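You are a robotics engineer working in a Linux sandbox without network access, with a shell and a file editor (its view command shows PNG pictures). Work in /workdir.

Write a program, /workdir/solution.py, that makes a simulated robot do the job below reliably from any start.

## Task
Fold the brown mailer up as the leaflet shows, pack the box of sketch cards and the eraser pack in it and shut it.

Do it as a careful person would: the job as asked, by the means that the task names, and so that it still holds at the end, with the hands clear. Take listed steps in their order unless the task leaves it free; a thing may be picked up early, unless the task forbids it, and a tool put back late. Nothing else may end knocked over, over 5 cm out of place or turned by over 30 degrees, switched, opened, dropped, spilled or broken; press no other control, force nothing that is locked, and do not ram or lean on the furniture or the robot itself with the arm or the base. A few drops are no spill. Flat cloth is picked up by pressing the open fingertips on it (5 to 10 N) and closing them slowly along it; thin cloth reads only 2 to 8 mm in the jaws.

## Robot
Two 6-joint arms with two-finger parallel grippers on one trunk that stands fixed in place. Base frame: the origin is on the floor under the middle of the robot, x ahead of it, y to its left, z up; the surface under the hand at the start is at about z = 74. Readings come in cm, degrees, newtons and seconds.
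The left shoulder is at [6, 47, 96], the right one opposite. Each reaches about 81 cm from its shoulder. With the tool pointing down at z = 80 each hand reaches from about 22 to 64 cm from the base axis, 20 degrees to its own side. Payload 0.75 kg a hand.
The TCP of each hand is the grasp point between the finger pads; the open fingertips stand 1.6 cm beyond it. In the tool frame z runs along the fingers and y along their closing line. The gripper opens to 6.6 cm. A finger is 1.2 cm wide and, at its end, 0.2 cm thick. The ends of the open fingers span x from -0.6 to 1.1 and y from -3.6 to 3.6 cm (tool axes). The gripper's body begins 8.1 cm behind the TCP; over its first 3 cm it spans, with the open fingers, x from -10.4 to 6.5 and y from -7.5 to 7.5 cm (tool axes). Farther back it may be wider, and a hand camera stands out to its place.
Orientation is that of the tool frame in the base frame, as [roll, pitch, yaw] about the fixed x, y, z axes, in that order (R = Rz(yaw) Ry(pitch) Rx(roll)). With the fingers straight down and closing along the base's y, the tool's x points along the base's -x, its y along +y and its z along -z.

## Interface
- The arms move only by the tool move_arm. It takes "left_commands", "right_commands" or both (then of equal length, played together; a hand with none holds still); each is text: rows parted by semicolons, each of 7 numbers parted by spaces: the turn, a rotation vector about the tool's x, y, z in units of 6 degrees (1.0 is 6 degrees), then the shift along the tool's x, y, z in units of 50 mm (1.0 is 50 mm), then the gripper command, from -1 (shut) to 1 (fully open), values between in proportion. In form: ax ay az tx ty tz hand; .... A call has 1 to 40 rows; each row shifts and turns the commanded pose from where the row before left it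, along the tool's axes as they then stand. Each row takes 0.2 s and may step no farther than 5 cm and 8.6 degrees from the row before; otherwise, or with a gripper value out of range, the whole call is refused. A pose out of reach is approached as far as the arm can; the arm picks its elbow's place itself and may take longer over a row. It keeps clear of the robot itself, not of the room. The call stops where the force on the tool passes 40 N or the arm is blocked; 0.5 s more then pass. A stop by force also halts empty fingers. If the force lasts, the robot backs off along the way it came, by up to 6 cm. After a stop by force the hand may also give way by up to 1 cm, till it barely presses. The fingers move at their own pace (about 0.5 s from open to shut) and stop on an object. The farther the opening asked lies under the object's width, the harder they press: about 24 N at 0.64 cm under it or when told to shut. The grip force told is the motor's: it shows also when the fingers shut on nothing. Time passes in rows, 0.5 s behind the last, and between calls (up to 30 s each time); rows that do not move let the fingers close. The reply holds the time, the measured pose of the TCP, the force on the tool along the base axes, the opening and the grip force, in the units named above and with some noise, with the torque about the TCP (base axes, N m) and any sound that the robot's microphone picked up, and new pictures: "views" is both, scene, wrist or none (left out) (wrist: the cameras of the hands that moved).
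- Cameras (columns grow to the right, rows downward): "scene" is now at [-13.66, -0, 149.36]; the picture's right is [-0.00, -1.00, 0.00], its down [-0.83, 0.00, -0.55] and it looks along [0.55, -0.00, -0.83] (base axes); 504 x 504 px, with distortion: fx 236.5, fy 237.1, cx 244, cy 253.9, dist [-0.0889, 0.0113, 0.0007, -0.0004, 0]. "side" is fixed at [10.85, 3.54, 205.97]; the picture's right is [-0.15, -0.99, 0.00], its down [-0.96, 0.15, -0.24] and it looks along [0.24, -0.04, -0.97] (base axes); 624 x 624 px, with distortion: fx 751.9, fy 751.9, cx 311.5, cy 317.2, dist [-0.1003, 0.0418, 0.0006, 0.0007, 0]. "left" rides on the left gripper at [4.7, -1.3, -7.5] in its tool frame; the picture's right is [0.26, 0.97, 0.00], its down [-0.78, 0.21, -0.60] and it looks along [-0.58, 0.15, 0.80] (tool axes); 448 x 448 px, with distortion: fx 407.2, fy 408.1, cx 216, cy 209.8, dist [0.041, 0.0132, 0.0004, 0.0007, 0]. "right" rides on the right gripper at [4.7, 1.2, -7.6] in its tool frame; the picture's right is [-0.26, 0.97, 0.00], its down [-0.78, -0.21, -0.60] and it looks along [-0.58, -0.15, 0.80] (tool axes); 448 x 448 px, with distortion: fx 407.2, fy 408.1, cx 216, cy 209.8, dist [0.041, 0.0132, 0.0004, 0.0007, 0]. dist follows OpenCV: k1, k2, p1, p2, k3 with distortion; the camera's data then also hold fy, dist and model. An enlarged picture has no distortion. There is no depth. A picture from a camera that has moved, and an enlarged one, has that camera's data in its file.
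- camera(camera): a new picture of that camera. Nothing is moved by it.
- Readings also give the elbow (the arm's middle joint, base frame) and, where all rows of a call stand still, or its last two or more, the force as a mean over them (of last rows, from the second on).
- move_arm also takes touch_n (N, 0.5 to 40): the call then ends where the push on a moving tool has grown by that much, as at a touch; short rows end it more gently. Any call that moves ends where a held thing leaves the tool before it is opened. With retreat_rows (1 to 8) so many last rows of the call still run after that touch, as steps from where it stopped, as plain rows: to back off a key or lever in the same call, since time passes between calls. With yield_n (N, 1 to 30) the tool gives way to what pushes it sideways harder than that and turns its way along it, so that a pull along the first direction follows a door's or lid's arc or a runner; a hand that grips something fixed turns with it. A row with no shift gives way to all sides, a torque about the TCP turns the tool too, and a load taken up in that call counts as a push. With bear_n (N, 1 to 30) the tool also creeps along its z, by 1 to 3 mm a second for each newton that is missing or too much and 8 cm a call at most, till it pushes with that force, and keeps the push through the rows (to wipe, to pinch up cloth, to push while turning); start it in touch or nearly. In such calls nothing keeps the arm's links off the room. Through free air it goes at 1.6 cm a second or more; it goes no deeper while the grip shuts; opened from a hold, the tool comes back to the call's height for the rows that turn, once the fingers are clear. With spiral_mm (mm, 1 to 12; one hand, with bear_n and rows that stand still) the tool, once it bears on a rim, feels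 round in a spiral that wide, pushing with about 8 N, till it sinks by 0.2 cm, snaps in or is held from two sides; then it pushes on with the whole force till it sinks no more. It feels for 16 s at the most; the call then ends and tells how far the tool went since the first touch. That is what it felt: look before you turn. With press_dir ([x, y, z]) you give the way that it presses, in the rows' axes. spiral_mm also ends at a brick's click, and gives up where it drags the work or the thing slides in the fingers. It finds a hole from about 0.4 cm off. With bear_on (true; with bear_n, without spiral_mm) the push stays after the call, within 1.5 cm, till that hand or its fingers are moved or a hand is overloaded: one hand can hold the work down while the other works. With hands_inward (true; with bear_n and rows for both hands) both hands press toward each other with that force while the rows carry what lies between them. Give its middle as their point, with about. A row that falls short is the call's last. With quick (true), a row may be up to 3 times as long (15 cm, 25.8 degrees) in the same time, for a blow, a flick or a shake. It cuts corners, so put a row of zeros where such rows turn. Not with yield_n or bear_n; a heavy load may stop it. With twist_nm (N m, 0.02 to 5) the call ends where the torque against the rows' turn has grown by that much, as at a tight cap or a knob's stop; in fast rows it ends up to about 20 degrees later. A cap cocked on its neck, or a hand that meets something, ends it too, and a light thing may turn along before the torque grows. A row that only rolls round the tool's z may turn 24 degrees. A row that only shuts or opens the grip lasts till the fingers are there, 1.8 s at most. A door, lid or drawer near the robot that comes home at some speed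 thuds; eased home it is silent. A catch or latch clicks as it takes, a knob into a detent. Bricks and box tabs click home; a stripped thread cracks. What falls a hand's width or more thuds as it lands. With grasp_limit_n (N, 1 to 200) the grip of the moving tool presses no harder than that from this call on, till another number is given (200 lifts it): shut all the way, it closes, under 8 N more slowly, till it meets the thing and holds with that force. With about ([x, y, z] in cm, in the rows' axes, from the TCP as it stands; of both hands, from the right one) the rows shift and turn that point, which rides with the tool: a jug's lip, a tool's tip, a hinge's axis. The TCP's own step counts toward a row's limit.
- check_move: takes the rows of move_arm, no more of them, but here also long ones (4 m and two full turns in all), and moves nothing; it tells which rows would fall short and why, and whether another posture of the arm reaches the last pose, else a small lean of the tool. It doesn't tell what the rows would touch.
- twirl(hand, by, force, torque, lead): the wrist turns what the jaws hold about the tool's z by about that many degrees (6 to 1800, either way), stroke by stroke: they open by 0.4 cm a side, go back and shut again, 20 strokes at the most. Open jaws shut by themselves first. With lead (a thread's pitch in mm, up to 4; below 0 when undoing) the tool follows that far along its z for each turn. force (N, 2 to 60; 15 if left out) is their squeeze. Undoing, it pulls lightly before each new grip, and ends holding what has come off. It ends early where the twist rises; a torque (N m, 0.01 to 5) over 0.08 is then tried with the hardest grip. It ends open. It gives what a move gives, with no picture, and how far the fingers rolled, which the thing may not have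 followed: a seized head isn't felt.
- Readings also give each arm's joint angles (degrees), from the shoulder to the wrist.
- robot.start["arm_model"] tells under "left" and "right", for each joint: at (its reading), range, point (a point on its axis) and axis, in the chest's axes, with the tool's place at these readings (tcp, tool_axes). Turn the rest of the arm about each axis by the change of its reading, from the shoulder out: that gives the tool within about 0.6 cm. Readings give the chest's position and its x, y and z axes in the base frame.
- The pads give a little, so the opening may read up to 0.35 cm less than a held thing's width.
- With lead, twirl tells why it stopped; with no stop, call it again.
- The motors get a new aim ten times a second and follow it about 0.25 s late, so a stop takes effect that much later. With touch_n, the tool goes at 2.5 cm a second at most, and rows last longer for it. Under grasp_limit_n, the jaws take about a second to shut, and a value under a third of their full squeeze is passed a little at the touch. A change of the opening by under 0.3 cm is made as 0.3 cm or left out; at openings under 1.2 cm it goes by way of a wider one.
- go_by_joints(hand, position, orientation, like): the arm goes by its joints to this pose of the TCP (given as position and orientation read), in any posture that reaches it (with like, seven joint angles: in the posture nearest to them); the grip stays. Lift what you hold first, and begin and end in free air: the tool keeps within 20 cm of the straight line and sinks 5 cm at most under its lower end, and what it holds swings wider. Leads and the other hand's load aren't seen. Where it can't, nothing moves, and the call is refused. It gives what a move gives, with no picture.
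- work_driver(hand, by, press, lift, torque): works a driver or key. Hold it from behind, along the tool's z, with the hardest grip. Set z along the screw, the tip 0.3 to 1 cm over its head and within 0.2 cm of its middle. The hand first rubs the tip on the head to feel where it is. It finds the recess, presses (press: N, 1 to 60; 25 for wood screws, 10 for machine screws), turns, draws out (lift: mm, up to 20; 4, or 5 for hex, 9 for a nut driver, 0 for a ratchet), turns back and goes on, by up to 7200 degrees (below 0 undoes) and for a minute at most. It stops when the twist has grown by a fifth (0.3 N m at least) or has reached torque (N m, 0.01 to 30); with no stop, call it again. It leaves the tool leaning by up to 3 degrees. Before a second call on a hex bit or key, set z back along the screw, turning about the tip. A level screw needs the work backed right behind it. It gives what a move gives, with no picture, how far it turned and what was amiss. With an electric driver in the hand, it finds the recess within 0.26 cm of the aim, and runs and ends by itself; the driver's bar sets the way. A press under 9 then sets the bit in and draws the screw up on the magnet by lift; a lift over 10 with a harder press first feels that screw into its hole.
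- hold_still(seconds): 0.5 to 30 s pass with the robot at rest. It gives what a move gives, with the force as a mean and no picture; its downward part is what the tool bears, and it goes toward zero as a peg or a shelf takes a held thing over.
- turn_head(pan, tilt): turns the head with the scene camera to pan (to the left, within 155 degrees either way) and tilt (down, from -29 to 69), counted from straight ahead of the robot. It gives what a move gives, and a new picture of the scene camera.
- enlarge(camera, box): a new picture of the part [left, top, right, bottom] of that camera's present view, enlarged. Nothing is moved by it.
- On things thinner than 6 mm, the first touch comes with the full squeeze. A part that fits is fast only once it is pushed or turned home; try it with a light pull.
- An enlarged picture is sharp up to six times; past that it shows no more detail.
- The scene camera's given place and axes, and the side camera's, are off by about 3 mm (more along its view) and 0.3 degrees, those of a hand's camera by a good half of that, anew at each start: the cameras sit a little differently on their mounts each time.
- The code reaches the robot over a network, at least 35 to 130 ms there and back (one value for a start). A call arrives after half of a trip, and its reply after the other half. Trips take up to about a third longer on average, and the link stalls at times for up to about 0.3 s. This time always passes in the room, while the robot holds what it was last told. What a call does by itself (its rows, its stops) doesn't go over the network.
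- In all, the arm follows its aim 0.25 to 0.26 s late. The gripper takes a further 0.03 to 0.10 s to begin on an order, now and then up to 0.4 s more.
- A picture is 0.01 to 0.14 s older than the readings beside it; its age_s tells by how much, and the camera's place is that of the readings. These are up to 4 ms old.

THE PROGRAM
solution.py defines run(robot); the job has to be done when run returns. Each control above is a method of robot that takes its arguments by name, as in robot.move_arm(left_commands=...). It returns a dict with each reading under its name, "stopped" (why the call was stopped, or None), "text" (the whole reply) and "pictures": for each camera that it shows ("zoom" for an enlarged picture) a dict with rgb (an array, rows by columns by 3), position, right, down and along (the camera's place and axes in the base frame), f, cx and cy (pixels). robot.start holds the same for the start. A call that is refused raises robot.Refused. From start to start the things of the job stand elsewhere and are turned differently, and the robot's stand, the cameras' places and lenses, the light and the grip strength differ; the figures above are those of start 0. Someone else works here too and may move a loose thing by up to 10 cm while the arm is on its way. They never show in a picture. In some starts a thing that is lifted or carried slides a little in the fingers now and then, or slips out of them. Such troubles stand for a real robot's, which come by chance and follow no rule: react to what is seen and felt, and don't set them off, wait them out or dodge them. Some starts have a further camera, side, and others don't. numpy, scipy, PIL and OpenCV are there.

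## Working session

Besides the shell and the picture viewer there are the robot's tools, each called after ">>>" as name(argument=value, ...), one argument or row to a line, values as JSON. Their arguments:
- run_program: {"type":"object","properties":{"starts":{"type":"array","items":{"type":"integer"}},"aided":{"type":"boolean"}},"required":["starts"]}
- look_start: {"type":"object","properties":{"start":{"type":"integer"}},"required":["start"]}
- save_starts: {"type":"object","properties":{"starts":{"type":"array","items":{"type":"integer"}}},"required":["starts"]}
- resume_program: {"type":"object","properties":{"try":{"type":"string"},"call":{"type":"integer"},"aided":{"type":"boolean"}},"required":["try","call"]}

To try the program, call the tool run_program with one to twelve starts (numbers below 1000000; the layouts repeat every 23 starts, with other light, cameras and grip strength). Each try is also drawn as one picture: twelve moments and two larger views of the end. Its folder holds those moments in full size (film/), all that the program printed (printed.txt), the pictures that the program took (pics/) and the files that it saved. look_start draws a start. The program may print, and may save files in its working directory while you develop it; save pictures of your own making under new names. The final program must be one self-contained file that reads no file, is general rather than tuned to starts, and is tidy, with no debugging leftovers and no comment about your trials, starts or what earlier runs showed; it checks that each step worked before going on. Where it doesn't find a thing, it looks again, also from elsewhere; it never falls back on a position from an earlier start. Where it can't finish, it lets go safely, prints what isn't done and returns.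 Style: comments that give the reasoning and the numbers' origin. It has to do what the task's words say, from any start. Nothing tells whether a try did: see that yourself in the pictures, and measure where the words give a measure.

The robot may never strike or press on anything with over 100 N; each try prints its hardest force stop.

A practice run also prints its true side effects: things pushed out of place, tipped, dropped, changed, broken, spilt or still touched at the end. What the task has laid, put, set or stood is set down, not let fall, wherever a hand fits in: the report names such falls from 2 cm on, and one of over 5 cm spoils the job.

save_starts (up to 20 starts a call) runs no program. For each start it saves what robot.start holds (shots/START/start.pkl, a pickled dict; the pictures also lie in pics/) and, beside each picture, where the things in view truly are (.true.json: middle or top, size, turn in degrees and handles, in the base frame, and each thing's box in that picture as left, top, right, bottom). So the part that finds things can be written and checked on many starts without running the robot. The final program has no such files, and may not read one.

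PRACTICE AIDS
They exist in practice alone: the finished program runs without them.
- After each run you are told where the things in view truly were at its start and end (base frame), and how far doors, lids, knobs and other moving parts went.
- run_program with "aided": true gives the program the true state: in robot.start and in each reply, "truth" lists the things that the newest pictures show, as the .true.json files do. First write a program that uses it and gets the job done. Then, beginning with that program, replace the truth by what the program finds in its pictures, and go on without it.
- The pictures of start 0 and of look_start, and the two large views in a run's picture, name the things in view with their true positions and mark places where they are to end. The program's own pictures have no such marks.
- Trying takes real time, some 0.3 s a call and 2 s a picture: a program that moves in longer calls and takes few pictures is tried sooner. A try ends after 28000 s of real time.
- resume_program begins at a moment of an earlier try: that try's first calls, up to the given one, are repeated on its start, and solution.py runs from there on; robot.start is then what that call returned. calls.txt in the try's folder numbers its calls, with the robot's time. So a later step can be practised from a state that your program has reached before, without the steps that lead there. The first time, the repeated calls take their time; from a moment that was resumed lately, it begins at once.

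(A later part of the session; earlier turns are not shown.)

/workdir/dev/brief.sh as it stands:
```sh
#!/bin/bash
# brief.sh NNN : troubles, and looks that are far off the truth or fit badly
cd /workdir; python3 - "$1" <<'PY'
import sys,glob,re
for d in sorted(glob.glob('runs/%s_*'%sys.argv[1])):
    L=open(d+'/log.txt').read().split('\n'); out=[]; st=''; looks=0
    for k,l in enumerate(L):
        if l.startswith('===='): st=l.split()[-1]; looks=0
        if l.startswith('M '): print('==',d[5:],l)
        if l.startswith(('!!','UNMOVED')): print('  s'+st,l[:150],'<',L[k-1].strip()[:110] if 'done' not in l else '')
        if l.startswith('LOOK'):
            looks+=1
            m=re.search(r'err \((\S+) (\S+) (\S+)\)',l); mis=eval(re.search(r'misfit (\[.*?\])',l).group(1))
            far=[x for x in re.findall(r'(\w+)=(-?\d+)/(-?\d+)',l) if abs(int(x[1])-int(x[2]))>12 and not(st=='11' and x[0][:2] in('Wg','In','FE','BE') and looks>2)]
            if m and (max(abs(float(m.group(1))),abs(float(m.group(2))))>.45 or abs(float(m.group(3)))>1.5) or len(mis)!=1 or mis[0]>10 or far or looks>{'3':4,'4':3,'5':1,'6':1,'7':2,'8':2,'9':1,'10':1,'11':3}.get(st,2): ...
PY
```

>>> run_program(
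  starts=[48,49,51,53,55,56,57,73],
  aided=true,
)

```text
start 48: the program ran to its end; ended at 883 s after 316 calls; force stops 0; side effects: none; picture: runs/074_start48/film.png
truly, at the start (base frame, cm): brown mailer middle [36.1, 1.2, 74.1], turned -97.0 degrees; box of sketch cards middle [46.7, -21.0, 74.9], turned 114.0 degrees; brown mailer inside top [36.5, 1.1, 74.3], turned -97.0 degrees; eraser pack middle [49.8, 29.0, 74.9], turned 160.0 degrees; brown mailer left inner wall middle [38.2, 19.0, 74.1], turned to 0.0 degrees (shut 90.0, open 0.0); brown mailer left wall top middle [37.9, 16.1, 74.1], turned to 0.0 degrees (shut 90.0, open 0.0); brown mailer left outer wall middle [37.5, 13.1, 74.1], turned to -0.0 degrees (shut 90.0, open 0.0); brown mailer left front ear middle [29.1, 13.7, 74.1], turned to -0.0 degrees (shut 90.0, open 0.0); brown mailer left back ear middle [45.8, 11.7, 74.1], turned to 0.0 degrees (shut 90.0, open 0.0); brown mailer right wall top middle [34.3, -13.7, 74.1], turned to 0.0 degrees (shut 90.0, open 0.0); brown mailer right inner wall middle [34.0, -16.6, 74.1], turned to 0.0 degrees (shut 90.0, open 0.0); brown mailer right outer wall middle [34.7, -10.7, 74.1], turned to -0.0 degrees (shut 90.0, open 0.0); brown mailer right front ear middle [26.3, -9.3, 74.1], turned to -0.0 degrees (shut 90.0, open 0.0); brown mailer left lid wing middle [54.3, 9.2, 74.1], turned to 0.0 degrees (shut 90.0, open 0.0); brown mailer front wall middle [27.6, 2.2, 74.1], turned to 0.0 degrees (shut 90.0, open 0.0); brown mailer right back ear middle [43.1, -11.3, 74.1], turned to 0.0 degrees (shut 90.0, open 0.0)
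truly, at the end (base frame, cm): brown mailer middle [48.6, -1.4, 74.1], turned -90.0 degrees; box of sketch cards middle [49.1, -4.1, 75.2], turned -179.0 degrees; brown mailer inside top [49.0, -1.4, 74.3], turned -90.0 degrees; eraser pack middle [48.2, 2.2, 75.2], turned 0.0 degrees; board clip middle [45.8, 44.5, 77.9], turned -90.0 degrees; brown mailer right wall top middle [48.7, -10.4, 79.5], turned to 79.8 degrees (shut 90.0, open 0.0); brown mailer right front ear middle [45.3, -10.4, 76.7], turned to 89.5 degrees (shut 90.0, open 0.0); brown mailer left wall top middle [48.6, 7.6, 79.5], turned to 81.1 degrees (shut 90.0, open 0.0); stump cup middle [34.0, 51.0, 77.0], turned -80.0 degrees; drawing board middle [53.0, 48.5, 82.2], turned -90.0 degrees; brown mailer right outer wall middle [48.7, -10.7, 76.8], turned to 89.6 degrees (shut 90.0, open 0.0); brown mailer left front ear middle [45.2, 7.6, 76.7], turned to 89.5 degrees (shut 90.0, open 0.0); brown mailer right lid wing middle [48.7, -9.6, 77.3], turned to 88.8 degrees (shut 90.0, open 0.0); brown mailer right inner wall middle [48.7, -10.0, 77.0], turned to 99.4 degrees (shut 90.0, open 0.0); brown mailer left outer wall middle [48.6, 8.0, 76.8], turned to 89.6 degrees (shut 90.0, open 0.0); brown mailer left lid wing middle [48.6, 6.9, 77.3], turned to 87.7 degrees (shut 90.0, open 0.0)
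truly, parts that move: brown mailer left inner wall turns from 90 (shut) to 0 (open) degrees: 0 at the start, 0 to 111.6 on the way, 99.1 at the end; brown mailer left wall top turns from 90 (shut) to 0 (open) degrees: 0 at the start, 0 to 98.9 on the way, 81.1 at the end; brown mailer left outer wall turns from 90 (shut) to 0 (open) degrees: -0 at the start, -0 to 90.6 on the way, 89.6 at the end; brown mailer left front ear turns from 90 (shut) to 0 (open) degrees: -0 at the start, -45.9 to 172 on the way, 89.5 at the end; brown mailer left back ear turns from 90 (shut) to 0 (open) degrees: 0 at the start, -47.9 to 172 on the way, 90.2 at the end; brown mailer right wall top turns from 90 (shut) to 0 (open) degrees: 0 at the start, 0 to 99.3 on the way, 79.8 at the end; brown mailer right inner wall turns from 90 (shut) to 0 (open) degrees: 0 at the start, 0 to 111.1 on the way, 99.4 at the end; brown mailer right outer wall turns from 90 (shut) to 0 (open) degrees: -0 at the start, -0 to 90.5 on the way, 89.6 at the end
all done, t=883

start 49: the program ran to its end; ended at 986 s after 352 calls; force stops 0; side effects: none; picture: runs/074_start49/film.png
truly, at the start (base frame, cm): brown mailer middle [33.2, -1.1, 74.1], turned -122.0 degrees; box of sketch cards middle [35.2, -29.3, 74.9], turned -79.0 degrees; brown mailer inside top [33.5, -1.3, 74.3], turned -122.0 degrees; eraser pack middle [54.3, 23.3, 74.9], turned -133.0 degrees; brown mailer left front ear middle [32.1, 13.2, 74.1], turned to -0.0 degrees (shut 90.0, open 0.0); brown mailer left outer wall middle [39.5, 9.1, 74.1], turned to -0.0 degrees (shut 90.0, open 0.0); brown mailer left wall top middle [41.1, 11.6, 74.1], turned to 0.0 degrees (shut 90.0, open 0.0); brown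 mailer left inner wall middle [42.6, 14.1, 74.1], turned to 0.0 degrees (shut 90.0, open 0.0); brown mailer front wall middle [26.0, 3.4, 74.1], turned to 0.0 degrees (shut 90.0, open 0.0); brown mailer right back ear middle [34.3, -15.4, 74.1], turned to 0.0 degrees (shut 90.0, open 0.0); brown mailer left back ear middle [46.5, 4.3, 74.1], turned to 0.0 degrees (shut 90.0, open 0.0); brown mailer right outer wall middle [26.9, -11.3, 74.1], turned to -0.0 degrees (shut 90.0, open 0.0); brown mailer right wall top middle [25.3, -13.9, 74.1], turned to 0.0 degrees (shut 90.0, open 0.0); brown mailer right inner wall middle [23.8, -16.4, 74.1], turned to 0.0 degrees (shut 90.0, open 0.0); brown mailer right lid wing middle [42.4, -18.7, 74.1], turned to 0.0 degrees (shut 90.0, open 0.0); brown mailer back wall middle [40.5, -5.6, 74.1], turned to -0.0 degrees (shut 90.0, open 0.0)
truly, at the end (base frame, cm): brown mailer middle [48.1, -1.9, 74.1], turned -90.0 degrees; box of sketch cards middle [48.7, -4.7, 75.2], turned 1.0 degrees; brown mailer inside top [48.5, -1.9, 74.3], turned -90.0 degrees; eraser pack middle [47.9, 1.9, 75.2], turned 179.0 degrees; board clip middle [45.8, 39.5, 77.9], turned -90.0 degrees; stump cup middle [34.0, 46.0, 77.0], turned -80.0 degrees; drawing board middle [53.0, 43.5, 82.2], turned -90.0 degrees; brown mailer right wall top middle [48.0, -10.9, 79.5], turned to 86.9 degrees (shut 90.0, open 0.0); brown mailer right front ear middle [44.7, -10.9, 76.7], turned to 89.5 degrees (shut 90.0, open 0.0); board clip middle [45.8, 47.5, 77.9], turned -90.0 degrees; brown mailer left wall top middle [48.2, 7.1, 79.5], turned to 87.2 degrees (shut 90.0, open 0.0); brown mailer right outer wall middle [48.0, -11.3, 76.8], turned to 89.5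 degrees (shut 90.0, open 0.0); brown mailer right lid wing middle [48.0, -10.2, 77.3], turned to 88.8 degrees (shut 90.0, open 0.0); brown mailer right inner wall middle [48.0, -10.6, 76.9], turned to 92.4 degrees (shut 90.0, open 0.0); brown mailer left front ear middle [44.8, 7.1, 76.7], turned to 89.5 degrees (shut 90.0, open 0.0); board holder middle [49.0, 43.5, 76.0], turned -90.0 degrees
truly, parts that move: brown mailer left front ear turns from 90 (shut) to 0 (open) degrees: -0 at the start, -46.2 to 172 on the way, 89.5 at the end; brown mailer left outer wall turns from 90 (shut) to 0 (open) degrees: -0 at the start, -0 to 90.6 on the way, 90.5 at the end; brown mailer left wall top turns from 90 (shut) to 0 (open) degrees: 0 at the start, 0 to 99.3 on the way, 87.2 at the end; brown mailer left inner wall turns from 90 (shut) to 0 (open) degrees: 0 at the start, 0 to 117.4 on the way, 92.8 at the end; brown mailer front wall turns from 90 (shut) to 0 (open) degrees: 0 at the start, 0 to 153.9 on the way, 89.4 at the end; brown mailer right back ear turns from 90 (shut) to 0 (open) degrees: 0 at the start, -48.1 to 172 on the way, 89.5 at the end; brown mailer left back ear turns from 90 (shut) to 0 (open) degrees: 0 at the start, -47.9 to 172 on the way, 90 at the end; brown mailer right outer wall turns from 90 (shut) to 0 (open) degrees: -0 at the start, -0 to 90.6 on the way, 89.5 at the end
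Looking again, as the left hand did not get where it was meant to.
all done, t=986

start 51: the program ran to its end; ended at 1109 s after 410 calls; force stops 3, the hardest at 47 N; side effects: none; picture: runs/074_start51/film.png
truly, at the start (base frame, cm): brown mailer middle [37.5, 9.1, 74.1], turned -109.0 degrees; box of sketch cards middle [52.5, -27.2, 74.9], turned 132.0 degrees; brown mailer inside top [37.9, 8.9, 74.3], turned -109.0 degrees; eraser pack middle [61.3, 29.7, 74.9], turned 168.0 degrees; brown mailer right wall top middle [32.6, -5.1, 74.1], turned to 0.0 degrees (shut 90.0, open 0.0); brown mailer right inner wall middle [31.6, -7.9, 74.1], turned to 0.0 degrees (shut 90.0, open 0.0); brown mailer right outer wall middle [33.6, -2.3, 74.1], turned to -0.0 degrees (shut 90.0, open 0.0); brown mailer right back ear middle [41.7, -4.6, 74.1], turned to 0.0 degrees (shut 90.0, open 0.0); brown mailer left front ear middle [33.3, 22.8, 74.1], turned to -0.0 degrees (shut 90.0, open 0.0); brown mailer left outer wall middle [41.4, 20.4, 74.1], turned to -0.0 degrees (shut 90.0, open 0.0); brown mailer left wall top middle [42.4, 23.2, 74.1], turned to 0.0 degrees (shut 90.0, open 0.0); brown mailer right front ear middle [25.7, 0.9, 74.1], turned to -0.0 degrees (shut 90.0, open 0.0); brown mailer left inner wall middle [43.4, 26.0, 74.1], turned to 0.0 degrees (shut 90.0, open 0.0); brown mailer front wall middle [29.4, 11.9, 74.1], turned to 0.0 degrees (shut 90.0, open 0.0); brown mailer right lid wing middle [50.3, -6.1, 74.1], turned to 0.0 degrees (shut 90.0, open 0.0); brown mailer left back ear middle [49.2, 17.3, 74.1], turned to 0.0 degrees (shut 90.0, open 0.0)
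truly, at the end (base frame, cm): brown mailer middle [41.3, 0.8, 74.1], turned -73.0 degrees; box of sketch cards middle [49.8, -38.0, 74.9], turned 155.0 degrees; brown mailer inside top [41.6, 0.9, 74.3], turned -73.0 degrees; eraser pack middle [27.6, 32.8, 74.9], turned -100.0 degrees; brown mailer left lid wing middle [44.1, 12.2, 85.3], turned to 1.1 degrees (shut 90.0, open 0.0); brown mailer tuck flap middle [47.2, 2.6, 93.2], turned to 0.0 degrees (shut 90.0, open 0.0); brown mailer left wall top middle [38.6, 9.4, 79.5], turned to 81.6 degrees (shut 90.0, open 0.0); brown mailer right inner wall middle [44.5, -10.0, 81.3], turned to 1.2 degrees (shut 90.0, open 0.0); brown mailer left outer wall middle [38.5, 9.7, 76.8], turned to 89.5 degrees (shut 90.0, open 0.0); brown mailer right lid wing middle [50.0, -7.1, 85.3], turned to 0.0 degrees (shut 90.0, open 0.0); brown mailer left inner wall middle [38.7, 9.0, 76.9], turned to 97.5 degrees (shut 90.0, open 0.0); brown mailer right wall top middle [44.9, -11.2, 78.6], turned to 62.5 degrees (shut 90.0, open 0.0); brown mailer left front ear middle [35.4, 8.4, 76.8], turned to 89.5 degrees (shut 90.0, open 0.0); brown mailer left back ear middle [41.8, 10.4, 76.7], turned to 89.5 degrees (shut 90.0, open 0.0); board clip middle [45.8, 44.5, 77.9], turned -90.0 degrees; brown mailer lid middle [47.1, 2.5, 85.2], turned to -0.3 degrees (shut 90.0, open 0.0)
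truly, parts that move: brown mailer right wall top turns from 90 (shut) to 0 (open) degrees: 0 at the start, 0 to 111.2 on the way, 62.5 at the end; brown mailer right inner wall turns from 90 (shut) to 0 (open) degrees: 0 at the start, 0 to 12.6 on the way, 1.2 at the end; brown mailer right outer wall turns from 90 (shut) to 0 (open) degrees: -0 at the start, -0 to 91.4 on the way, 51.3 at the end; brown mailer right back ear turns from 90 (shut) to 0 (open) degrees: 0 at the start, -47.9 to 172 on the way, 94.7 at the end; brown mailer left front ear turns from 90 (shut) to 0 (open) degrees: -0 at the start, -45.6 to 172 on the way, 89.5 at the end; brown mailer left outer wall turns from 90 (shut) to 0 (open) degrees: -0 at the start, -0 to 90.8 on the way, 89.5 at the end; brown mailer left wall top turns from 90 (shut) to 0 (open) degrees: 0 at the start, 0 to 98.9 on the way, 81.6 at the end; brown mailer right front ear turns from 90 (shut) to 0 (open) degrees: -0 at the start, -46.2 to 172 on the way, 91.3 at the end
Looking again, as the eraser pack is not where it was seen.
Looking again, as a move was cut short: stopped in row 2 (right hand): the force on the tool passed its limit at 47 N (the readings are from after the stop); the commanded pose is now the measured one.
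Looking again, as the right hand did not get where it was meant to.
Looking again, as the right hand did not get where it was meant to.
Looking again, as a move was cut short: stopped in row 5 (right hand): the force on the tool passed its limit at 40 N (the readings are from after the stop); the commanded pose is now the measured one.
Looking again, as a move was cut short: stopped in row 5 (right hand): the force on the tool passed its limit at 42 N (the readings are from after the stop); the commanded pose is now the measured one.
Looking again, as the left hand did not get where it was meant to.
Looking again, as the right hand did not get where it was meant to.
NOT DONE: a step did not work in 7 tries

start 53: the program ran to its end; ended at 890 s after 317 calls; force stops 0; side effects: none; picture: runs/074_start53/film.png
truly, at the start (base frame, cm): brown mailer middle [32.3, 4.0, 74.1], turned -87.0 degrees; box of sketch cards middle [35.5, -26.8, 74.9], turned 113.0 degrees; brown mailer inside top [32.7, 4.1, 74.3], turned -87.0 degrees; eraser pack middle [50.0, 33.9, 74.9], turned 5.0 degrees; brown mailer left back ear middle [40.1, 16.1, 74.1], turned to 0.0 degrees (shut 90.0, open 0.0); brown mailer left wall top middle [31.5, 19.0, 74.1], turned to 0.0 degrees (shut 90.0, open 0.0); brown mailer left outer wall middle [31.6, 16.0, 74.1], turned to -0.0 degrees (shut 90.0, open 0.0); brown mailer left inner wall middle [31.3, 21.9, 74.1], turned to 0.0 degrees (shut 90.0, open 0.0); brown mailer left lid wing middle [48.8, 15.1, 74.1], turned to 0.0 degrees (shut 90.0, open 0.0); brown mailer right outer wall middle [33.0, -7.9, 74.1], turned to -0.0 degrees (shut 90.0, open 0.0); brown mailer right wall top middle [33.2, -10.9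, 74.1], turned to 0.0 degrees (shut 90.0, open 0.0); brown mailer right inner wall middle [33.3, -13.9, 74.1], turned to 0.0 degrees (shut 90.0, open 0.0); brown mailer right back ear middle [41.4, -7.1, 74.1], turned to 0.0 degrees (shut 90.0, open 0.0); brown mailer back wall middle [40.9, 4.5, 74.1], turned to -0.0 degrees (shut 90.0, open 0.0); brown mailer left front ear middle [23.2, 15.1, 74.1], turned to -0.0 degrees (shut 90.0, open 0.0); brown mailer right front ear middle [24.6, -8.0, 74.1], turned to -0.0 degrees (shut 90.0, open 0.0)
truly, at the end (base frame, cm): brown mailer middle [48.6, -1.5, 74.1], turned -90.0 degrees; box of sketch cards middle [49.3, -4.1, 75.2], turned -179.0 degrees; eraser pack middle [48.4, 2.1, 75.2], turned 0.0 degrees; board clip middle [40.8, 44.5, 77.9], turned -90.0 degrees; drawing board middle [48.0, 48.5, 82.2], turned -90.0 degrees; brown mailer right wall top middle [48.6, -10.5, 79.5], turned to 87.6 degrees (shut 90.0, open 0.0); brown mailer right front ear middle [45.3, -10.5, 76.7], turned to 89.5 degrees (shut 90.0, open 0.0); brown mailer left wall top middle [48.5, 7.6, 79.5], turned to 88.1 degrees (shut 90.0, open 0.0); stump cup middle [29.0, 51.0, 77.0], turned -80.0 degrees; brown mailer right outer wall middle [48.6, -10.8, 76.8], turned to 89.5 degrees (shut 90.0, open 0.0); brown mailer right lid wing middle [48.6, -9.7, 77.3], turned to 88.8 degrees (shut 90.0, open 0.0); brown mailer left front ear middle [45.2, 7.5, 76.7], turned to 89.5 degrees (shut 90.0, open 0.0); board clip middle [40.8, 52.5, 77.9], turned -90.0 degrees; brown mailer right inner wall middle [48.6, -10.1, 76.9], turned to 91.7 degrees (shut 90.0, open 0.0); board holder middle [44.0, 48.5, 76.0], turned -90.0 degrees; brown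 mailer left outer wall middle [48.5, 7.9, 76.8], turned to 89.5 degrees (shut 90.0, open 0.0)
truly, parts that move: brown mailer left back ear turns from 90 (shut) to 0 (open) degrees: 0 at the start, -47.6 to 172 on the way, 89.6 at the end; brown mailer left wall top turns from 90 (shut) to 0 (open) degrees: 0 at the start, 0 to 98.7 on the way, 88.1 at the end; brown mailer left outer wall turns from 90 (shut) to 0 (open) degrees: -0 at the start, -0 to 90.5 on the way, 89.5 at the end; brown mailer left inner wall turns from 90 (shut) to 0 (open) degrees: 0 at the start, 0 to 111.5 on the way, 91.5 at the end; brown mailer left lid wing turns from 90 (shut) to 0 (open) degrees: 0 at the start, -3.4 to 88.4 on the way, 88.4 at the end; brown mailer right outer wall turns from 90 (shut) to 0 (open) degrees: -0 at the start, -0.1 to 90.6 on the way, 89.5 at the end; brown mailer right wall top turns from 90 (shut) to 0 (open) degrees: 0 at the start, 0 to 99.2 on the way, 87.6 at the end; brown mailer right inner wall turns from 90 (shut) to 0 (open) degrees: 0 at the start, 0 to 113.4 on the way, 91.7 at the end
all done, t=890

start 55: the program ran to its end; ended at 914 s after 375 calls; force stops 1, the hardest at 40 N; side effects: none; picture: runs/074_start55/film.png
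truly, at the start (base frame, cm): brown mailer middle [31.5, -7.0, 74.1], turned -78.0 degrees; box of sketch cards middle [50.6, -29.5, 74.9], turned 93.0 degrees; brown mailer inside top [31.9, -7.0, 74.3], turned -78.0 degrees; eraser pack middle [53.9, 19.8, 74.9], turned -167.0 degrees; easel base middle [40.5, 65.0, 75.0], turned -90.0 degrees; brown mailer right wall top middle [34.6, -21.7, 74.1], turned to 0.0 degrees (shut 90.0, open 0.0); brown mailer right inner wall middle [35.2, -24.6, 74.1], turned to 0.0 degrees (shut 90.0, open 0.0); pencil ledge middle [26.5, 63.0, 75.1], turned -90.0 degrees; brown mailer right outer wall middle [34.0, -18.8, 74.1], turned to -0.0 degrees (shut 90.0, open 0.0); brown mailer right back ear middle [42.2, -16.7, 74.1], turned to 0.0 degrees (shut 90.0, open 0.0); brown mailer right front ear middle [25.7, -20.1, 74.1], turned to -0.0 degrees (shut 90.0, open 0.0); easel side middle [47.5, 85.5, 82.1], turned -90.0 degrees; brown mailer right lid wing middle [50.4, -13.5, 74.1], turned to 0.0 degrees (shut 90.0, open 0.0); brown mailer back wall middle [39.9, -5.3, 74.1], turned to -0.0 degrees (shut 90.0, open 0.0); cross rail middle [37.5, 89.5, 76.2], turned -90.0 degrees; cross rail middle [32.5, 89.5, 76.2], turned -90.0 degrees
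truly, at the end (base frame, cm): brown mailer middle [40.4, -5.0, 74.1], turned -90.0 degrees; box of sketch cards middle [40.8, -7.8, 75.2], turned -179.0 degrees; brown mailer inside top [40.8, -5.0, 74.3], turned -90.0 degrees; eraser pack middle [22.1, 22.7, 74.9], turned -99.0 degrees; brown mailer right lid wing middle [46.4, -15.1, 85.3], turned to 0.0 degrees (shut 90.0, open 0.0); brown mailer tuck flap middle [46.5, -5.0, 93.2], turned to 0.0 degrees (shut 90.0, open 0.0); brown mailer right wall top middle [40.3, -14.0, 79.5], turned to 79.7 degrees (shut 90.0, open 0.0); board clip middle [45.8, 34.5, 77.9], turned -90.0 degrees; stump cup middle [34.0, 41.0, 77.0], turned -80.0 degrees; brown mailer right front ear middle [37.0, -14.0, 76.7], turned to 89.5 degrees (shut 90.0, open 0.0); brown mailer right outer wall middle [40.3, -14.3, 76.8], turned to 89.6 degrees (shut 90.0, open 0.0); brown mailer right inner wall middle [40.3, -13.6, 77.0], turned to 99.4 degrees (shut 90.0, open 0.0); brown mailer left lid wing middle [46.4, 5.2, 85.3], turned to 0.0 degrees (shut 90.0, open 0.0); drawing board middle [53.0, 38.5, 82.2], turned -90.0 degrees; brown mailer lid middle [46.4, -5.0, 85.2], turned to -0.1 degrees (shut 90.0, open 0.0); brown mailer right back ear middle [43.7, -14.0, 76.7], turned to 89.5 degrees (shut 90.0, open 0.0)
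truly, parts that move: brown mailer right wall top turns from 90 (shut) to 0 (open) degrees: 0 at the start, 0 to 99.3 on the way, 79.7 at the end; brown mailer right inner wall turns from 90 (shut) to 0 (open) degrees: 0 at the start, 0 to 111.1 on the way, 99.4 at the end; brown mailer right outer wall turns from 90 (shut) to 0 (open) degrees: -0 at the start, -0 to 90.5 on the way, 89.6 at the end; brown mailer right back ear turns from 90 (shut) to 0 (open) degrees: 0 at the start, -48 to 172 on the way, 89.5 at the end; brown mailer right front ear turns from 90 (shut) to 0 (open) degrees: -0 at the start, -46.2 to 172 on the way, 89.5 at the end; brown mailer right lid wing turns from 90 (shut) to 0 (open) degrees: 0 at the start, 0 to 0 on the way, 0 at the end; brown mailer back wall turns from 90 (shut) to 0 (open) degrees: -0 at the start, -0 to 153.8 on the way, 89.3 at the end; brown mailer left inner wall turns from 90 (shut) to 0 (open) degrees: 0 at the start, 0 to 112.6 on the way, 99.4 at the end
Looking again, as a move was cut short: stopped in row 1 (right hand): the force on the tool passed its limit at 40 N (the readings are from after the stop); the commanded pose is now the measured one.
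Looking again, as the left hand did not get where it was meant to.
Looking again, as the eraser pack is not where it was seen.
Looking again, as a move was cut short: row 16 (row 16: the arm would meet the robot's body; short by 2.1 cm and 0.0 degrees).
Looking again, as a move was cut short: row 15 (row 15: the arm would meet the robot's body; short by 0.6 cm and 0.0 degrees).
Looking again, as a move was cut short: row 15 (row 15: the arm would meet the robot's body; short by 0.8 cm and 0.0 degrees).
Looking again, as a move was cut short: row 15 (row 15: the arm would meet the robot's body; short by 0.8 cm and 0.0 degrees).
Looking again, as a move was cut short: row 15 (row 15: the arm would meet the robot's body; short by 0.7 cm and 0.0 degrees).
Looking again, as a move was cut short: row 17 (row 17: the arm would meet the robot's body; short by 2.5 cm and 0.0 degrees).
NOT DONE: a step did not work in 7 tries

start 56: the program ran to its end; ended at 940 s after 334 calls; force stops 0; side effects: none; picture: runs/074_start56/film.png
truly, at the start (base frame, cm): brown mailer middle [31.1, 2.7, 74.1], turned -88.0 degrees; box of sketch cards middle [44.0, -31.3, 74.9], turned -50.0 degrees; brown mailer inside top [31.5, 2.7, 74.3], turned -88.0 degrees; eraser pack middle [53.5, 23.2, 74.9], turned 83.0 degrees; brown mailer left outer wall middle [30.8, 14.7, 74.1], turned to -0.0 degrees (shut 90.0, open 0.0); brown mailer right wall top middle [31.6, -12.2, 74.1], turned to 0.0 degrees (shut 90.0, open 0.0); brown mailer left wall top middle [30.7, 17.7, 74.1], turned to 0.0 degrees (shut 90.0, open 0.0); brown mailer right outer wall middle [31.5, -9.3, 74.1], turned to -0.0 degrees (shut 90.0, open 0.0); brown mailer right inner wall middle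 [31.6, -15.2, 74.1], turned to 0.0 degrees (shut 90.0, open 0.0); brown mailer left back ear middle [39.2, 14.5, 74.1], turned to 0.0 degrees (shut 90.0, open 0.0); brown mailer left inner wall middle [30.7, 20.6, 74.1], turned to 0.0 degrees (shut 90.0, open 0.0); brown mailer right back ear middle [39.9, -8.6, 74.1], turned to 0.0 degrees (shut 90.0, open 0.0); brown mailer left front ear middle [22.4, 14.1, 74.1], turned to -0.0 degrees (shut 90.0, open 0.0); brown mailer right front ear middle [23.0, -9.1, 74.1], turned to -0.0 degrees (shut 90.0, open 0.0); brown mailer back wall middle [39.7, 3.0, 74.1], turned to -0.0 degrees (shut 90.0, open 0.0); brown mailer front wall middle [22.6, 2.5, 74.1], turned to 0.0 degrees (shut 90.0, open 0.0)
truly, at the end (base frame, cm): brown mailer middle [47.9, -1.5, 74.1], turned -89.0 degrees; box of sketch cards middle [48.8, -4.1, 75.2], turned 1.0 degrees; brown mailer inside top [48.3, -1.5, 74.3], turned -89.0 degrees; eraser pack middle [47.8, 2.2, 75.2], turned -1.0 degrees; board clip middle [45.8, 44.5, 77.9], turned -90.0 degrees; brown mailer right wall top middle [48.0, -10.5, 79.5], turned to 87.7 degrees (shut 90.0, open 0.0); brown mailer right front ear middle [44.7, -10.5, 76.7], turned to 89.5 degrees (shut 90.0, open 0.0); brown mailer left wall top middle [47.8, 7.5, 79.5], turned to 88.0 degrees (shut 90.0, open 0.0); brown mailer right outer wall middle [48.0, -10.8, 76.8], turned to 89.5 degrees (shut 90.0, open 0.0); stump cup middle [34.0, 51.0, 77.0], turned -80.0 degrees; brown mailer right lid wing middle [48.0, -9.7, 77.3], turned to 88.8 degrees (shut 90.0, open 0.0); brown mailer left front ear middle [44.5, 7.5, 76.7], turned to 89.5 degrees (shut 90.0, open 0.0); brown mailer right inner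 wall middle [48.0, -10.1, 76.9], turned to 91.5 degrees (shut 90.0, open 0.0); drawing board middle [53.0, 48.5, 82.2], turned -90.0 degrees; brown mailer left outer wall middle [47.8, 7.9, 76.8], turned to 89.5 degrees (shut 90.0, open 0.0); brown mailer left lid wing middle [47.8, 6.8, 77.3], turned to 88.4 degrees (shut 90.0, open 0.0)
truly, parts that move: brown mailer left outer wall turns from 90 (shut) to 0 (open) degrees: -0 at the start, -0.2 to 90.5 on the way, 89.5 at the end; brown mailer right wall top turns from 90 (shut) to 0 (open) degrees: 0 at the start, 0 to 99.2 on the way, 87.7 at the end; brown mailer left wall top turns from 90 (shut) to 0 (open) degrees: 0 at the start, 0 to 99.2 on the way, 88 at the end; brown mailer right outer wall turns from 90 (shut) to 0 (open) degrees: -0 at the start, -0 to 90.5 on the way, 89.5 at the end; brown mailer right inner wall turns from 90 (shut) to 0 (open) degrees: 0 at the start, 0 to 110.8 on the way, 91.5 at the end; brown mailer left back ear turns from 90 (shut) to 0 (open) degrees: 0 at the start, -47.4 to 172 on the way, 90 at the end; brown mailer left inner wall turns from 90 (shut) to 0 (open) degrees: 0 at the start, 0 to 111.2 on the way, 91.6 at the end; brown mailer right back ear turns from 90 (shut) to 0 (open) degrees: 0 at the start, -47.8 to 172 on the way, 89.5 at the end
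Looking again, as the eraser pack is not where it was seen.
all done, t=940

start 57: the program ran to its end; ended at 917 s after 324 calls; force stops 0; side effects: none; picture: runs/074_start57/film.png
truly, at the start (base frame, cm): brown mailer middle [36.6, -5.9, 74.1], turned -82.0 degrees; box of sketch cards middle [54.8, -19.6, 74.9], turned 155.0 degrees; brown mailer inside top [37.0, -5.8, 74.3], turned -82.0 degrees; eraser pack middle [55.1, 31.8, 74.9], turned -24.0 degrees; brown mailer left inner wall middle [33.9, 11.9, 74.1], turned to 0.0 degrees (shut 90.0, open 0.0); brown mailer left wall top middle [34.4, 9.0, 74.1], turned to 0.0 degrees (shut 90.0, open 0.0); brown mailer left outer wall middle [34.8, 6.0, 74.1], turned to -0.0 degrees (shut 90.0, open 0.0); brown mailer left front ear middle [26.5, 4.3, 74.1], turned to -0.0 degrees (shut 90.0, open 0.0); brown mailer right wall top middle [38.8, -20.7, 74.1], turned to 0.0 degrees (shut 90.0, open 0.0); brown mailer right outer wall middle [38.3, -17.7, 74.1], turned to -0.0 degrees (shut 90.0, open 0.0); brown mailer right inner wall middle [39.2, -23.6, 74.1], turned to 0.0 degrees (shut 90.0, open 0.0); brown mailer left back ear middle [43.2, 6.8, 74.1], turned to 0.0 degrees (shut 90.0, open 0.0); brown mailer right front ear middle [29.9, -18.6, 74.1], turned to -0.0 degrees (shut 90.0, open 0.0); brown mailer right back ear middle [46.6, -16.1, 74.1], turned to 0.0 degrees (shut 90.0, open 0.0); brown mailer front wall middle [28.1, -7.1, 74.1], turned to 0.0 degrees (shut 90.0, open 0.0); brown mailer back wall middle [45.0, -4.6, 74.1], turned to -0.0 degrees (shut 90.0, open 0.0)
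truly, at the end (base frame, cm): brown mailer middle [47.1, -1.1, 74.1], turned -91.0 degrees; box of sketch cards middle [47.5, -3.6, 75.2], turned -180.0 degrees; brown mailer inside top [47.5, -1.1, 74.3], turned -91.0 degrees; eraser pack middle [47.4, 2.5, 75.2], turned -1.0 degrees; board clip middle [45.8, 44.5, 77.9], turned -90.0 degrees; brown mailer right wall top middle [47.0, -10.1, 79.5], turned to 80.5 degrees (shut 90.0, open 0.0); brown mailer right front ear middle [43.6, -10.0, 76.7], turned to 89.5 degrees (shut 90.0, open 0.0); brown mailer left wall top middle [47.2, 8.0, 79.5], turned to 80.8 degrees (shut 90.0, open 0.0); brown mailer right outer wall middle [47.0, -10.4, 76.8], turned to 89.5 degrees (shut 90.0, open 0.0); stump cup middle [34.0, 51.0, 77.0], turned -80.0 degrees; brown mailer right lid wing middle [47.0, -9.3, 77.3], turned to 88.8 degrees (shut 90.0, open 0.0); brown mailer right inner wall middle [47.0, -9.7, 77.0], turned to 98.6 degrees (shut 90.0, open 0.0); brown mailer left front ear middle [43.8, 8.0, 76.7], turned to 89.5 degrees (shut 90.0, open 0.0); drawing board middle [53.0, 48.5, 82.2], turned -90.0 degrees; brown mailer left outer wall middle [47.2, 8.3, 76.8], turned to 89.6 degrees (shut 90.0, open 0.0); brown mailer left lid wing middle [47.2, 7.2, 77.3], turned to 87.7 degrees (shut 90.0, open 0.0)
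truly, parts that move: brown mailer left inner wall turns from 90 (shut) to 0 (open) degrees: 0 at the start, -0.1 to 111.5 on the way, 99.4 at the end; brown mailer left wall top turns from 90 (shut) to 0 (open) degrees: 0 at the start, 0 to 99 on the way, 80.8 at the end; brown mailer left outer wall turns from 90 (shut) to 0 (open) degrees: -0 at the start, -0 to 90.5 on the way, 89.6 at the end; brown mailer left front ear turns from 90 (shut) to 0 (open) degrees: -0 at the start, -45.8 to 172 on the way, 89.5 at the end; brown mailer right wall top turns from 90 (shut) to 0 (open) degrees: 0 at the start, 0 to 98.7 on the way, 80.5 at the end; brown mailer right outer wall turns from 90 (shut) to 0 (open) degrees: -0 at the start, -0 to 90.6 on the way, 89.5 at the end; brown mailer right inner wall turns from 90 (shut) to 0 (open) degrees: 0 at the start, 0 to 111.3 on the way, 98.6 at the end; brown mailer left back ear turns from 90 (shut) to 0 (open) degrees: 0 at the start, -47.5 to 172 on the way, 89.6 at the end
all done, t=917

start 73: the program ran to its end; ended at 803 s after 288 calls; force stops 0; side effects: none; picture: runs/074_start73/film.png
truly, at the start (base frame, cm): brown mailer middle [35.9, -5.5, 74.1], turned -121.0 degrees; box of sketch cards middle [50.4, -34.3, 74.9], turned 160.0 degrees; brown mailer inside top [36.2, -5.7, 74.3], turned -121.0 degrees; eraser pack middle [63.7, 12.1, 74.9], turned 114.0 degrees; brown mailer right back ear middle [37.2, -19.8, 74.1], turned to 0.0 degrees (shut 90.0, open 0.0); brown mailer right lid wing middle [45.4, -23.0, 74.1], turned to 0.0 degrees (shut 90.0, open 0.0); brown mailer right inner wall middle [26.7, -20.9, 74.1], turned to 0.0 degrees (shut 90.0, open 0.0);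 brown mailer right wall top middle [28.2, -18.4, 74.1], turned to 0.0 degrees (shut 90.0, open 0.0); brown mailer right outer wall middle [29.8, -15.8, 74.1], turned to -0.0 degrees (shut 90.0, open 0.0); pencil ledge middle [31.5, 58.0, 75.1], turned -90.0 degrees; easel base middle [45.5, 60.0, 75.0], turned -90.0 degrees; brown mailer back wall middle [43.3, -9.9, 74.1], turned to -0.0 degrees (shut 90.0, open 0.0); brown mailer lid middle [50.5, -14.2, 74.1], turned to -0.0 degrees (shut 90.0, open 0.0); brown mailer right front ear middle [22.7, -11.2, 74.1], turned to -0.0 degrees (shut 90.0, open 0.0); easel side middle [52.5, 80.5, 82.1], turned -90.0 degrees; cross rail middle [37.5, 84.5, 76.2], turned -90.0 degrees
truly, at the end (base frame, cm): brown mailer middle [38.7, -7.0, 74.1], turned -90.0 degrees; box of sketch cards middle [49.2, -43.8, 74.9], turned 154.0 degrees; brown mailer inside top [39.1, -7.0, 74.3], turned -90.0 degrees; eraser pack middle [28.7, 27.5, 74.9], turned 80.0 degrees; brown mailer right lid wing middle [45.0, -17.1, 85.3], turned to 0.0 degrees (shut 90.0, open 0.0); brown mailer tuck flap middle [45.4, -7.0, 93.2], turned to 0.0 degrees (shut 90.0, open 0.0); brown mailer right front ear middle [31.9, -18.5, 76.6], turned to -14.1 degrees (shut 90.0, open 0.0); stump cup middle [39.0, 36.0, 77.0], turned -80.0 degrees; brown mailer lid middle [45.1, -7.0, 85.2], turned to 0.5 degrees (shut 90.0, open 0.0); brown mailer right inner wall middle [38.6, -24.9, 74.2], turned to -0.0 degrees (shut 90.0, open 0.0); brown mailer right wall top middle [38.6, -22.0, 74.2], turned to 0.3 degrees (shut 90.0, open 0.0); brown mailer right back ear middle [45.4, -18.5, 76.6], turned to -16.6 degrees (shut 90.0, open 0.0); brown mailer right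 outer wall middle [38.7, -19.0, 74.2], turned to 0.3 degrees (shut 90.0, open 0.0); board clip middle [50.8, 29.5, 77.9], turned -90.0 degrees; brown mailer left lid wing middle [45.1, 3.1, 85.3], turned to 0.0 degrees (shut 90.0, open 0.0); board clip middle [50.8, 37.5, 77.9], turned -90.0 degrees
truly, parts that move: brown mailer right back ear turns from 90 (shut) to 0 (open) degrees: 0 at the start, -47.5 to 39.5 on the way, -16.6 at the end; brown mailer right lid wing turns from 90 (shut) to 0 (open) degrees: 0 at the start, 0 to 0 on the way, 0 at the end; brown mailer right inner wall turns from 90 (shut) to 0 (open) degrees: 0 at the start, 0 to 0 on the way, -0 at the end; brown mailer right wall top turns from 90 (shut) to 0 (open) degrees: 0 at the start, 0 to 0.3 on the way, 0.3 at the end; brown mailer right outer wall turns from 90 (shut) to 0 (open) degrees: -0 at the start, -0 to 1.5 on the way, 0.3 at the end; brown mailer back wall turns from 90 (shut) to 0 (open) degrees: -0 at the start, -0 to 153.4 on the way, 87.4 at the end; brown mailer lid turns from 90 (shut) to 0 (open) degrees: -0 at the start, -0.4 to 1.2 on the way, 0.5 at the end; brown mailer right front ear turns from 90 (shut) to 0 (open) degrees: -0 at the start, -45.8 to 44.9 on the way, -14.1 at the end
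Looking again, as a move was cut short: row 5 (row 5: joint 6 at its end (1 is at the shoulder); short by 1.1 cm and 1.0 degrees).
Looking again, as a move was cut short: row 4 (row 4: joint 6 at its end (1 is at the shoulder); short by 1.0 cm and 0.0 degrees).
Looking again, as a move was cut short: row 4 (row 4: joint 6 at its end (1 is at the shoulder); short by 1.1 cm and 1.0 degrees).
Looking again, as a move was cut short: row 4 (row 4: joint 6 at its end (1 is at the shoulder); short by 1.0 cm and 0.0 degrees).
Looking again, as a move was cut short: row 4 (row 4: joint 6 at its end (1 is at the shoulder); short by 1.1 cm and 0.0 degrees).
Looking again, as a move was cut short: row 5 (row 5: joint 6 at its end (1 is at the shoulder); short by 1.0 cm and 1.0 degrees).
Looking again, as the right hand did not get where it was meant to.
NOT DONE: a step did not work in 7 tries
```

```bash
cd /workdir; dev/brief.sh 074 | cut -c1-260
```

```text
== 074_start48 M (35.37 1.24 -7.1) easel 42.8 39.0 leaflet 63.6 table 21.6
  s11 !! all done, t=883 < 
== 074_start49 M (33.01 -0.83 -31.3) easel 43.2 34.2 leaflet 67.2 table 22.4
  s5 !! Looking again, as the left hand did not get where it was meant to. < #161 sweep:1445<fold_ear | l 6.5 8.4 2.4 lag -1.3 -1.7 0.6 F -3 11 2 o2.28
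  s5 LOOK #179 t497 (39.61 0.35 -1.5) err (-0.06 0.01 -0.3) tilt 0 misfit [0.9] 
  s5 LOOK #191 t531 (39.87 0.71 -1.5) err (-0.03 -0.04 -0.1) tilt 0 misfit [0.9] FEl=92 BEl=94
  s8 LOOK #255 t709 (39.84 0.78 -2.2) err (-0.04 0.03 -0.2) tilt 0 misfit [0.1] Rml=88/76 Inl=90/103 Our=37 Inr=3
  s8 LOOK #272 t754 (39.95 0.59 -1.9) err (-0.10 -0.04 -0.3) tilt 0 misfit [0.4] Rml=88/78 Inl=90/102 Our=90 Rmr=96/78 Inr=98
  s9 LOOK #287 t786 (39.98 0.56 -1.9) err (-0.07 0.01 -0.3) tilt 0 misfit [0.6] Rml=88/78 Rmr=96/78
  s10 LOOK #308 t824 (39.95 0.56 -1.9) err (-0.11 0.01 -0.3) tilt 0 misfit [0.8] Rml=88/78 Rmr=96/78
  s11 LOOK #322 t868 (40.01 0.56 -1.5) err (-0.08 0.01 -0.1) tilt 0 misfit [0.4] lid=0 tuck=56 Rml=88/80 Wgl=-2 Rmr=96/78 Wgr=-2
  s11 LOOK #335 t920 (47.36 -1.64 -0.5) err (-0.26 -0.05 -0.1) tilt 0 misfit [0.1] lid=28 tuck=46/50 Rml=88/80 Wgl=80 Rmr=96/80 Wgr=80
  s11 !! all done, t=986 < 
== 074_start51 M (37.28 9.10 -19.0) easel 43.2 39.0 leaflet 67.2 table 22.0
  s2 !! Looking again, as the eraser pack is not where it was seen. < >> taken
  s8 !! Looking again, as a move was cut short: stopped in row 2 (right hand): the force on the tool passed its limit at 47 N (the readings are from after  < #250 roll_side:1524<lock_side | r -2.5 -7.0 5.4 lag 0.0 0.0 0.0 F 0 -0 5 o4.33
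  s8 LOOK #261 t704 (41.24 2.72 -1.3) err (-0.19 0.06 0.0) tilt 0 misfit [0.0] Our=53 Rmr=0/44 Inr=48/1
  s8 LOOK #268 t726 (39.60 -0.25 -0.3) err (-0.16 0.02 -0.1) tilt 0 misfit [0.0] back=90 tuck=4/-0 Rmr=0/44 Inr=46/2 FEr=92/85
  s8 !! Looking again, as the right hand did not get where it was meant to. < #277 roll_side:1524<lock_side | r -2.2 -7.1 4.2 lag -0.2 -1.3 -2.7 F -7 -2 34 o4.29
  s8 LOOK #287 t778 (41.24 0.78 12.8) err (-0.16 0.07 0.0) tilt 0 misfit [0.0] Our=53 Rmr=32/56 Inr=26/1
  s8 LOOK #296 t802 (40.15 -0.51 3.3) err (-0.15 0.07 0.2) tilt 0 misfit [0.0] Our=48 Rmr=32/56 Inr=26/1 FEr=92/84
  s8 !! Looking again, as the right hand did not get where it was meant to. < #305 roll_side:1524<lock_side | r -2.2 -7.1 4.2 lag -0.2 -1.4 -2.7 F -8 -1 35 o4.21
  s8 LOOK #315 t854 (41.77 0.76 15.1) err (-0.19 0.06 -0.2) tilt 0 misfit [0.0] Our=55 Rmr=32/61 Inr=28/1
  s8 LOOK #324 t878 (40.21 -0.65 2.4) err (-0.19 0.04 -0.0) tilt 0 misfit [0.1] Inl=100 Rmr=32/61 Inr=29/1
  s8 !! Looking again, as a move was cut short: stopped in row 5 (right hand): the force on the tool passed its limit at 40 N (the readings are from after  < #332 roll_side:1524<lock_side | r -3.1 -6.1 6.6 lag 0.0 0.0 0.0 F 1 0 4 o5.35
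  s8 LOOK #342 t926 (40.81 -0.38 5.5) err (-0.15 0.00 0.3) tilt 0 misfit [0.0] Our=56/52 Rmr=32/61 Inr=29/2
  s8 LOOK #351 t948 (40.24 -0.54 2.1) err (-0.19 0.03 -0.1) tilt 0 misfit [0.0] Our=52/48 Rmr=32/61 Inr=30/2 FEr=93/86
  s8 !! Looking again, as a move was cut short: stopped in row 5 (right hand): the force on the tool passed its limit at 42 N (the readings are from after  < #360 roll_side:1524<lock_side | r -2.3 -7.0 4.4 lag 0.0 0.0 0.0 F -2 -3 -1 o4.51
  s8 LOOK #370 t1000 (40.96 1.66 22.6) err (-0.15 0.09 0.0) tilt 0 misfit [0.1] Our=55 Rmr=32/61 Inr=30/1
  s8 !! Looking again, as the left hand did not get where it was meant to. < #372 come:911<drag | l -3.7 9.0 6.8 lag 1.2 0.4 -0.2 F -0 4 1 o0.00 | r -2.0 -4.4 1.1 lag 0.3 -0.1 0.2 F 2 -1 
  s8 LOOK #382 t1035 (40.69 1.39 22.6) err (-0.09 0.06 0.6) tilt 0 misfit [0.0] Our=49 Rmr=32/58 Inr=30/1 FEr=86
  s8 LOOK #391 t1057 (39.50 -0.28 4.0) err (-0.15 0.09 -0.1) tilt 0 misfit [0.1] Rmr=32/61 Inr=31/1
  s8 !! Looking again, as the right hand did not get where it was meant to. < #400 roll_side:1524<lock_side | r -2.2 -6.9 4.3 lag -0.2 -1.5 -2.8 F -5 -1 34 o4.30
  s8 LOOK #410 t1109 (40.89 0.84 16.9) err (-0.18 0.05 -0.4) tilt 0 misfit [0.0] Our=55 Rmr=32/62 Inr=31/1 FEr=92
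  s8 !! NOT DONE: a step did not work in 7 tries < LOOK #410 t1109 (40.89 0.84 16.9) err (-0.18 0.05 -0.4) tilt 0 misfit [0.0] Our=55 Rmr=32/62 Inr=31/1 FEr=92
== 074_start53 M (31.67 4.08 3.4) easel 37.6 39.0 leaflet 61.2 table 21.6
  s11 !! all done, t=890 < 
== 074_start55 M (31.16 -7.12 11.6) easel 43.2 28.6 leaflet 64.8 table 22.0
  s3 UNMOVED? true (32.81 -6.09 0.8) taken (32.53 -5.65 0.3) < #68 come:911<hold | l -1.2 2.0 0.7 lag 0.2 -0.6 0.8 F -2 6 2 o6.59
  s5 !! Looking again, as a move was cut short: stopped in row 1 (right hand): the force on the tool passed its limit at 40 N (the readings are from after  < #145 fold_ear:1456<fold_ears | l -5.1 6.8 2.7 lag 0.0 0.0 0.0 F 1 0 0 o0.53
  s5 !! Looking again, as the left hand did not get where it was meant to. < #159 come:911<fold_ear | l 12.5 14.6 6.0 lag 0.0 0.6 -0.9 F -6 1 2 o4.39
  s5 LOOK #169 t488 (39.29 -5.18 -1.6) err (-0.15 -0.01 0.2) tilt 0 misfit [0.4] FEl=90 BEl=-20
  s5 LOOK #181 t530 (39.52 -4.91 -1.6) err (-0.01 -0.03 -0.2) tilt 0 misfit [0.5] tuck=-1 FEl=90 BEl=102
  s10 !! Looking again, as the eraser pack is not where it was seen. < >> taken
  s10 !! Looking again, as a move was cut short: row 16 (row 16: the arm would meet the robot's body; short by 2.1 cm and 0.0 degrees). < #298 come:911<pick | l -17.9 27.7 8.2 lag 0.0 0.0 0.0 F 1 -1 2 o6.59
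  s10 LOOK #304 t823 (39.80 -5.05 -0.3) err (-0.21 0.04 0.1) tilt 0 misfit [0.0] BEr=99/90
  s10 !! Looking again, as a move was cut short: row 15 (row 15: the arm would meet the robot's body; short by 0.6 cm and 0.0 degrees). < #311 come:911<pick | l -18.4 27.9 8.6 lag 0.0 0.0 0.0 F -0 -1 1 o6.59
  s10 LOOK #317 t840 (39.80 -5.05 -0.2) err (-0.21 0.04 0.2) tilt 0 misfit [0.0] BEr=99/90
  s10 !! Looking again, as a move was cut short: row 15 (row 15: the arm would meet the robot's body; short by 0.8 cm and 0.0 degrees). < #324 come:911<pick | l -18.5 28.2 8.9 lag 0.0 0.0 0.0 F 1 -1 1 o6.59
  s10 LOOK #330 t857 (39.80 -5.05 -0.2) err (-0.21 0.04 0.2) tilt 0 misfit [0.0] BEr=99/90
  s10 !! Looking again, as a move was cut short: row 15 (row 15: the arm would meet the robot's body; short by 0.8 cm and 0.0 degrees). < #337 come:911<pick | l -18.4 28.1 8.9 lag 0.0 0.0 0.0 F 1 -1 2 o6.59
  s10 LOOK #343 t874 (39.80 -5.05 -0.2) err (-0.21 0.04 0.2) tilt 0 misfit [0.0] BEr=99/90
  s10 !! Looking again, as a move was cut short: row 15 (row 15: the arm would meet the robot's body; short by 0.7 cm and 0.0 degrees). < #350 come:911<pick | l -18.4 27.8 8.8 lag 0.0 0.0 0.0 F 1 -1 2 o6.59
  s10 LOOK #356 t891 (39.80 -5.05 -0.2) err (-0.21 0.04 0.2) tilt 0 misfit [0.0] BEr=99/90
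  s10 !! Looking again, as a move was cut short: row 17 (row 17: the arm would meet the robot's body; short by 2.5 cm and 0.0 degrees). < #363 come:911<pick | l -18.4 27.7 8.7 lag 0.0 0.0 0.0 F -0 -2 2 o6.59
  s10 LOOK #369 t909 (39.80 -5.05 -0.2) err (-0.21 0.04 0.2) tilt 0 misfit [0.0] BEr=99/90
  s10 !! NOT DONE: a step did not work in 7 tries < FIND the eraser pack (21.73 22.53 82.2) in M (-18.17 27.51 82.4)  true (21.80 22.66 -99.1) tilt 0
== 074_start56 M (31.20 2.73 1.6) easel 43.6 39.0 leaflet 65.2 table 22.4
  s2 !! Looking again, as the eraser pack is not where it was seen. < >> taken
  s11 !! all done, t=940 < 
== 074_start57 M (36.88 -6.05 8.1) easel 44.0 38.6 leaflet 66.8 table 23.2
  s11 !! all done, t=917 < 
== 074_start73 M (35.89 -5.22 -30.1) easel 48.0 24.2 leaflet 69.2 table 23.6
  s3 LOOK #119 t298 (35.75 -5.57 -0.6) err (0.06 0.04 -0.1) tilt 0 misfit [0.0] back=93 BEl=-18 BEr=-16
  s6 !! Looking again, as a move was cut short: row 5 (row 5: joint 6 at its end (1 is at the shoulder); short by 1.1 cm and 1.0 degrees). < #189 fold_ear:1450<fold_ears | r -12.1 -12.8 2.0 lag 0.0 0.0 0.0 F -2 -2 2 o4.41
  s6 !! Looking again, as a move was cut short: row 4 (row 4: joint 6 at its end (1 is at the shoulder); short by 1.0 cm and 0.0 degrees). < #204 fold_ear:1450<fold_ears | r -12.3 -13.0 2.7 lag 0.0 0.0 0.0 F -1 -2 2 o4.41
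  s6 LOOK #214 t599 (39.28 -5.71 -0.5) err (-0.01 0.06 -0.0) tilt 0 misfit [0.0] FEr=-15 BEr=-16
  s6 !! Looking again, as a move was cut short: row 4 (row 4: joint 6 at its end (1 is at the shoulder); short by 1.1 cm and 1.0 degrees). < #219 fold_ear:1450<fold_ears | r -12.4 -13.0 2.9 lag 0.0 0.0 0.0 F -2 -2 3 o4.41
  s6 LOOK #229 t640 (39.06 -5.85 -0.5) err (-0.06 0.06 -0.2) tilt 0 misfit [0.0] tuck=-8/0 FEr=-14 BEr=-17
  s6 !! Looking again, as a move was cut short: row 4 (row 4: joint 6 at its end (1 is at the shoulder); short by 1.0 cm and 0.0 degrees). < #234 fold_ear:1450<fold_ears | r -12.3 -13.2 2.7 lag 0.0 0.0 0.0 F -2 -3 4 o4.41
  s6 LOOK #244 t681 (38.84 -5.92 -0.2) err (-0.08 0.05 -0.0) tilt 0 misfit [0.0] FEr=-14 BEr=-17
  s6 !! Looking again, as a move was cut short: row 4 (row 4: joint 6 at its end (1 is at the shoulder); short by 1.1 cm and 0.0 degrees). < #249 fold_ear:1450<fold_ears | r -12.2 -13.4 2.8 lag 0.0 0.0 0.0 F -2 -2 3 o4.41
  s6 LOOK #259 t722 (38.70 -6.10 -0.2) err (-0.12 0.07 -0.0) tilt 0 misfit [0.3] FEr=-14 BEr=-18
  s6 !! Looking again, as a move was cut short: row 5 (row 5: joint 6 at its end (1 is at the shoulder); short by 1.0 cm and 1.0 degrees). < #264 fold_ear:1450<fold_ears | r -11.4 -12.6 2.1 lag 0.0 0.0 0.0 F -2 -1 3 o4.41
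  s6 LOOK #274 t763 (38.63 -6.42 0.1) err (-0.05 0.05 -0.3) tilt 0 misfit [0.0] FEr=-14 BEr=-18
  s6 !! Looking again, as the right hand did not get where it was meant to. < #278 come:911<fold_ear | r -11.6 -15.2 5.2 lag -1.0 -0.3 -0.5 F -3 -2 2 o4.38
  s6 LOOK #288 t802 (38.63 -6.60 0.3) err (-0.08 0.07 -0.1) tilt 0 misfit [0.1] FEr=-14 BEr=-18
  s6 !! NOT DONE: a step did not work in 7 tries < LOOK #288 t802 (38.63 -6.60 0.3) err (-0.08 0.07 -0.1) tilt 0 misfit [0.1] FEr=-14 BEr=-18
```

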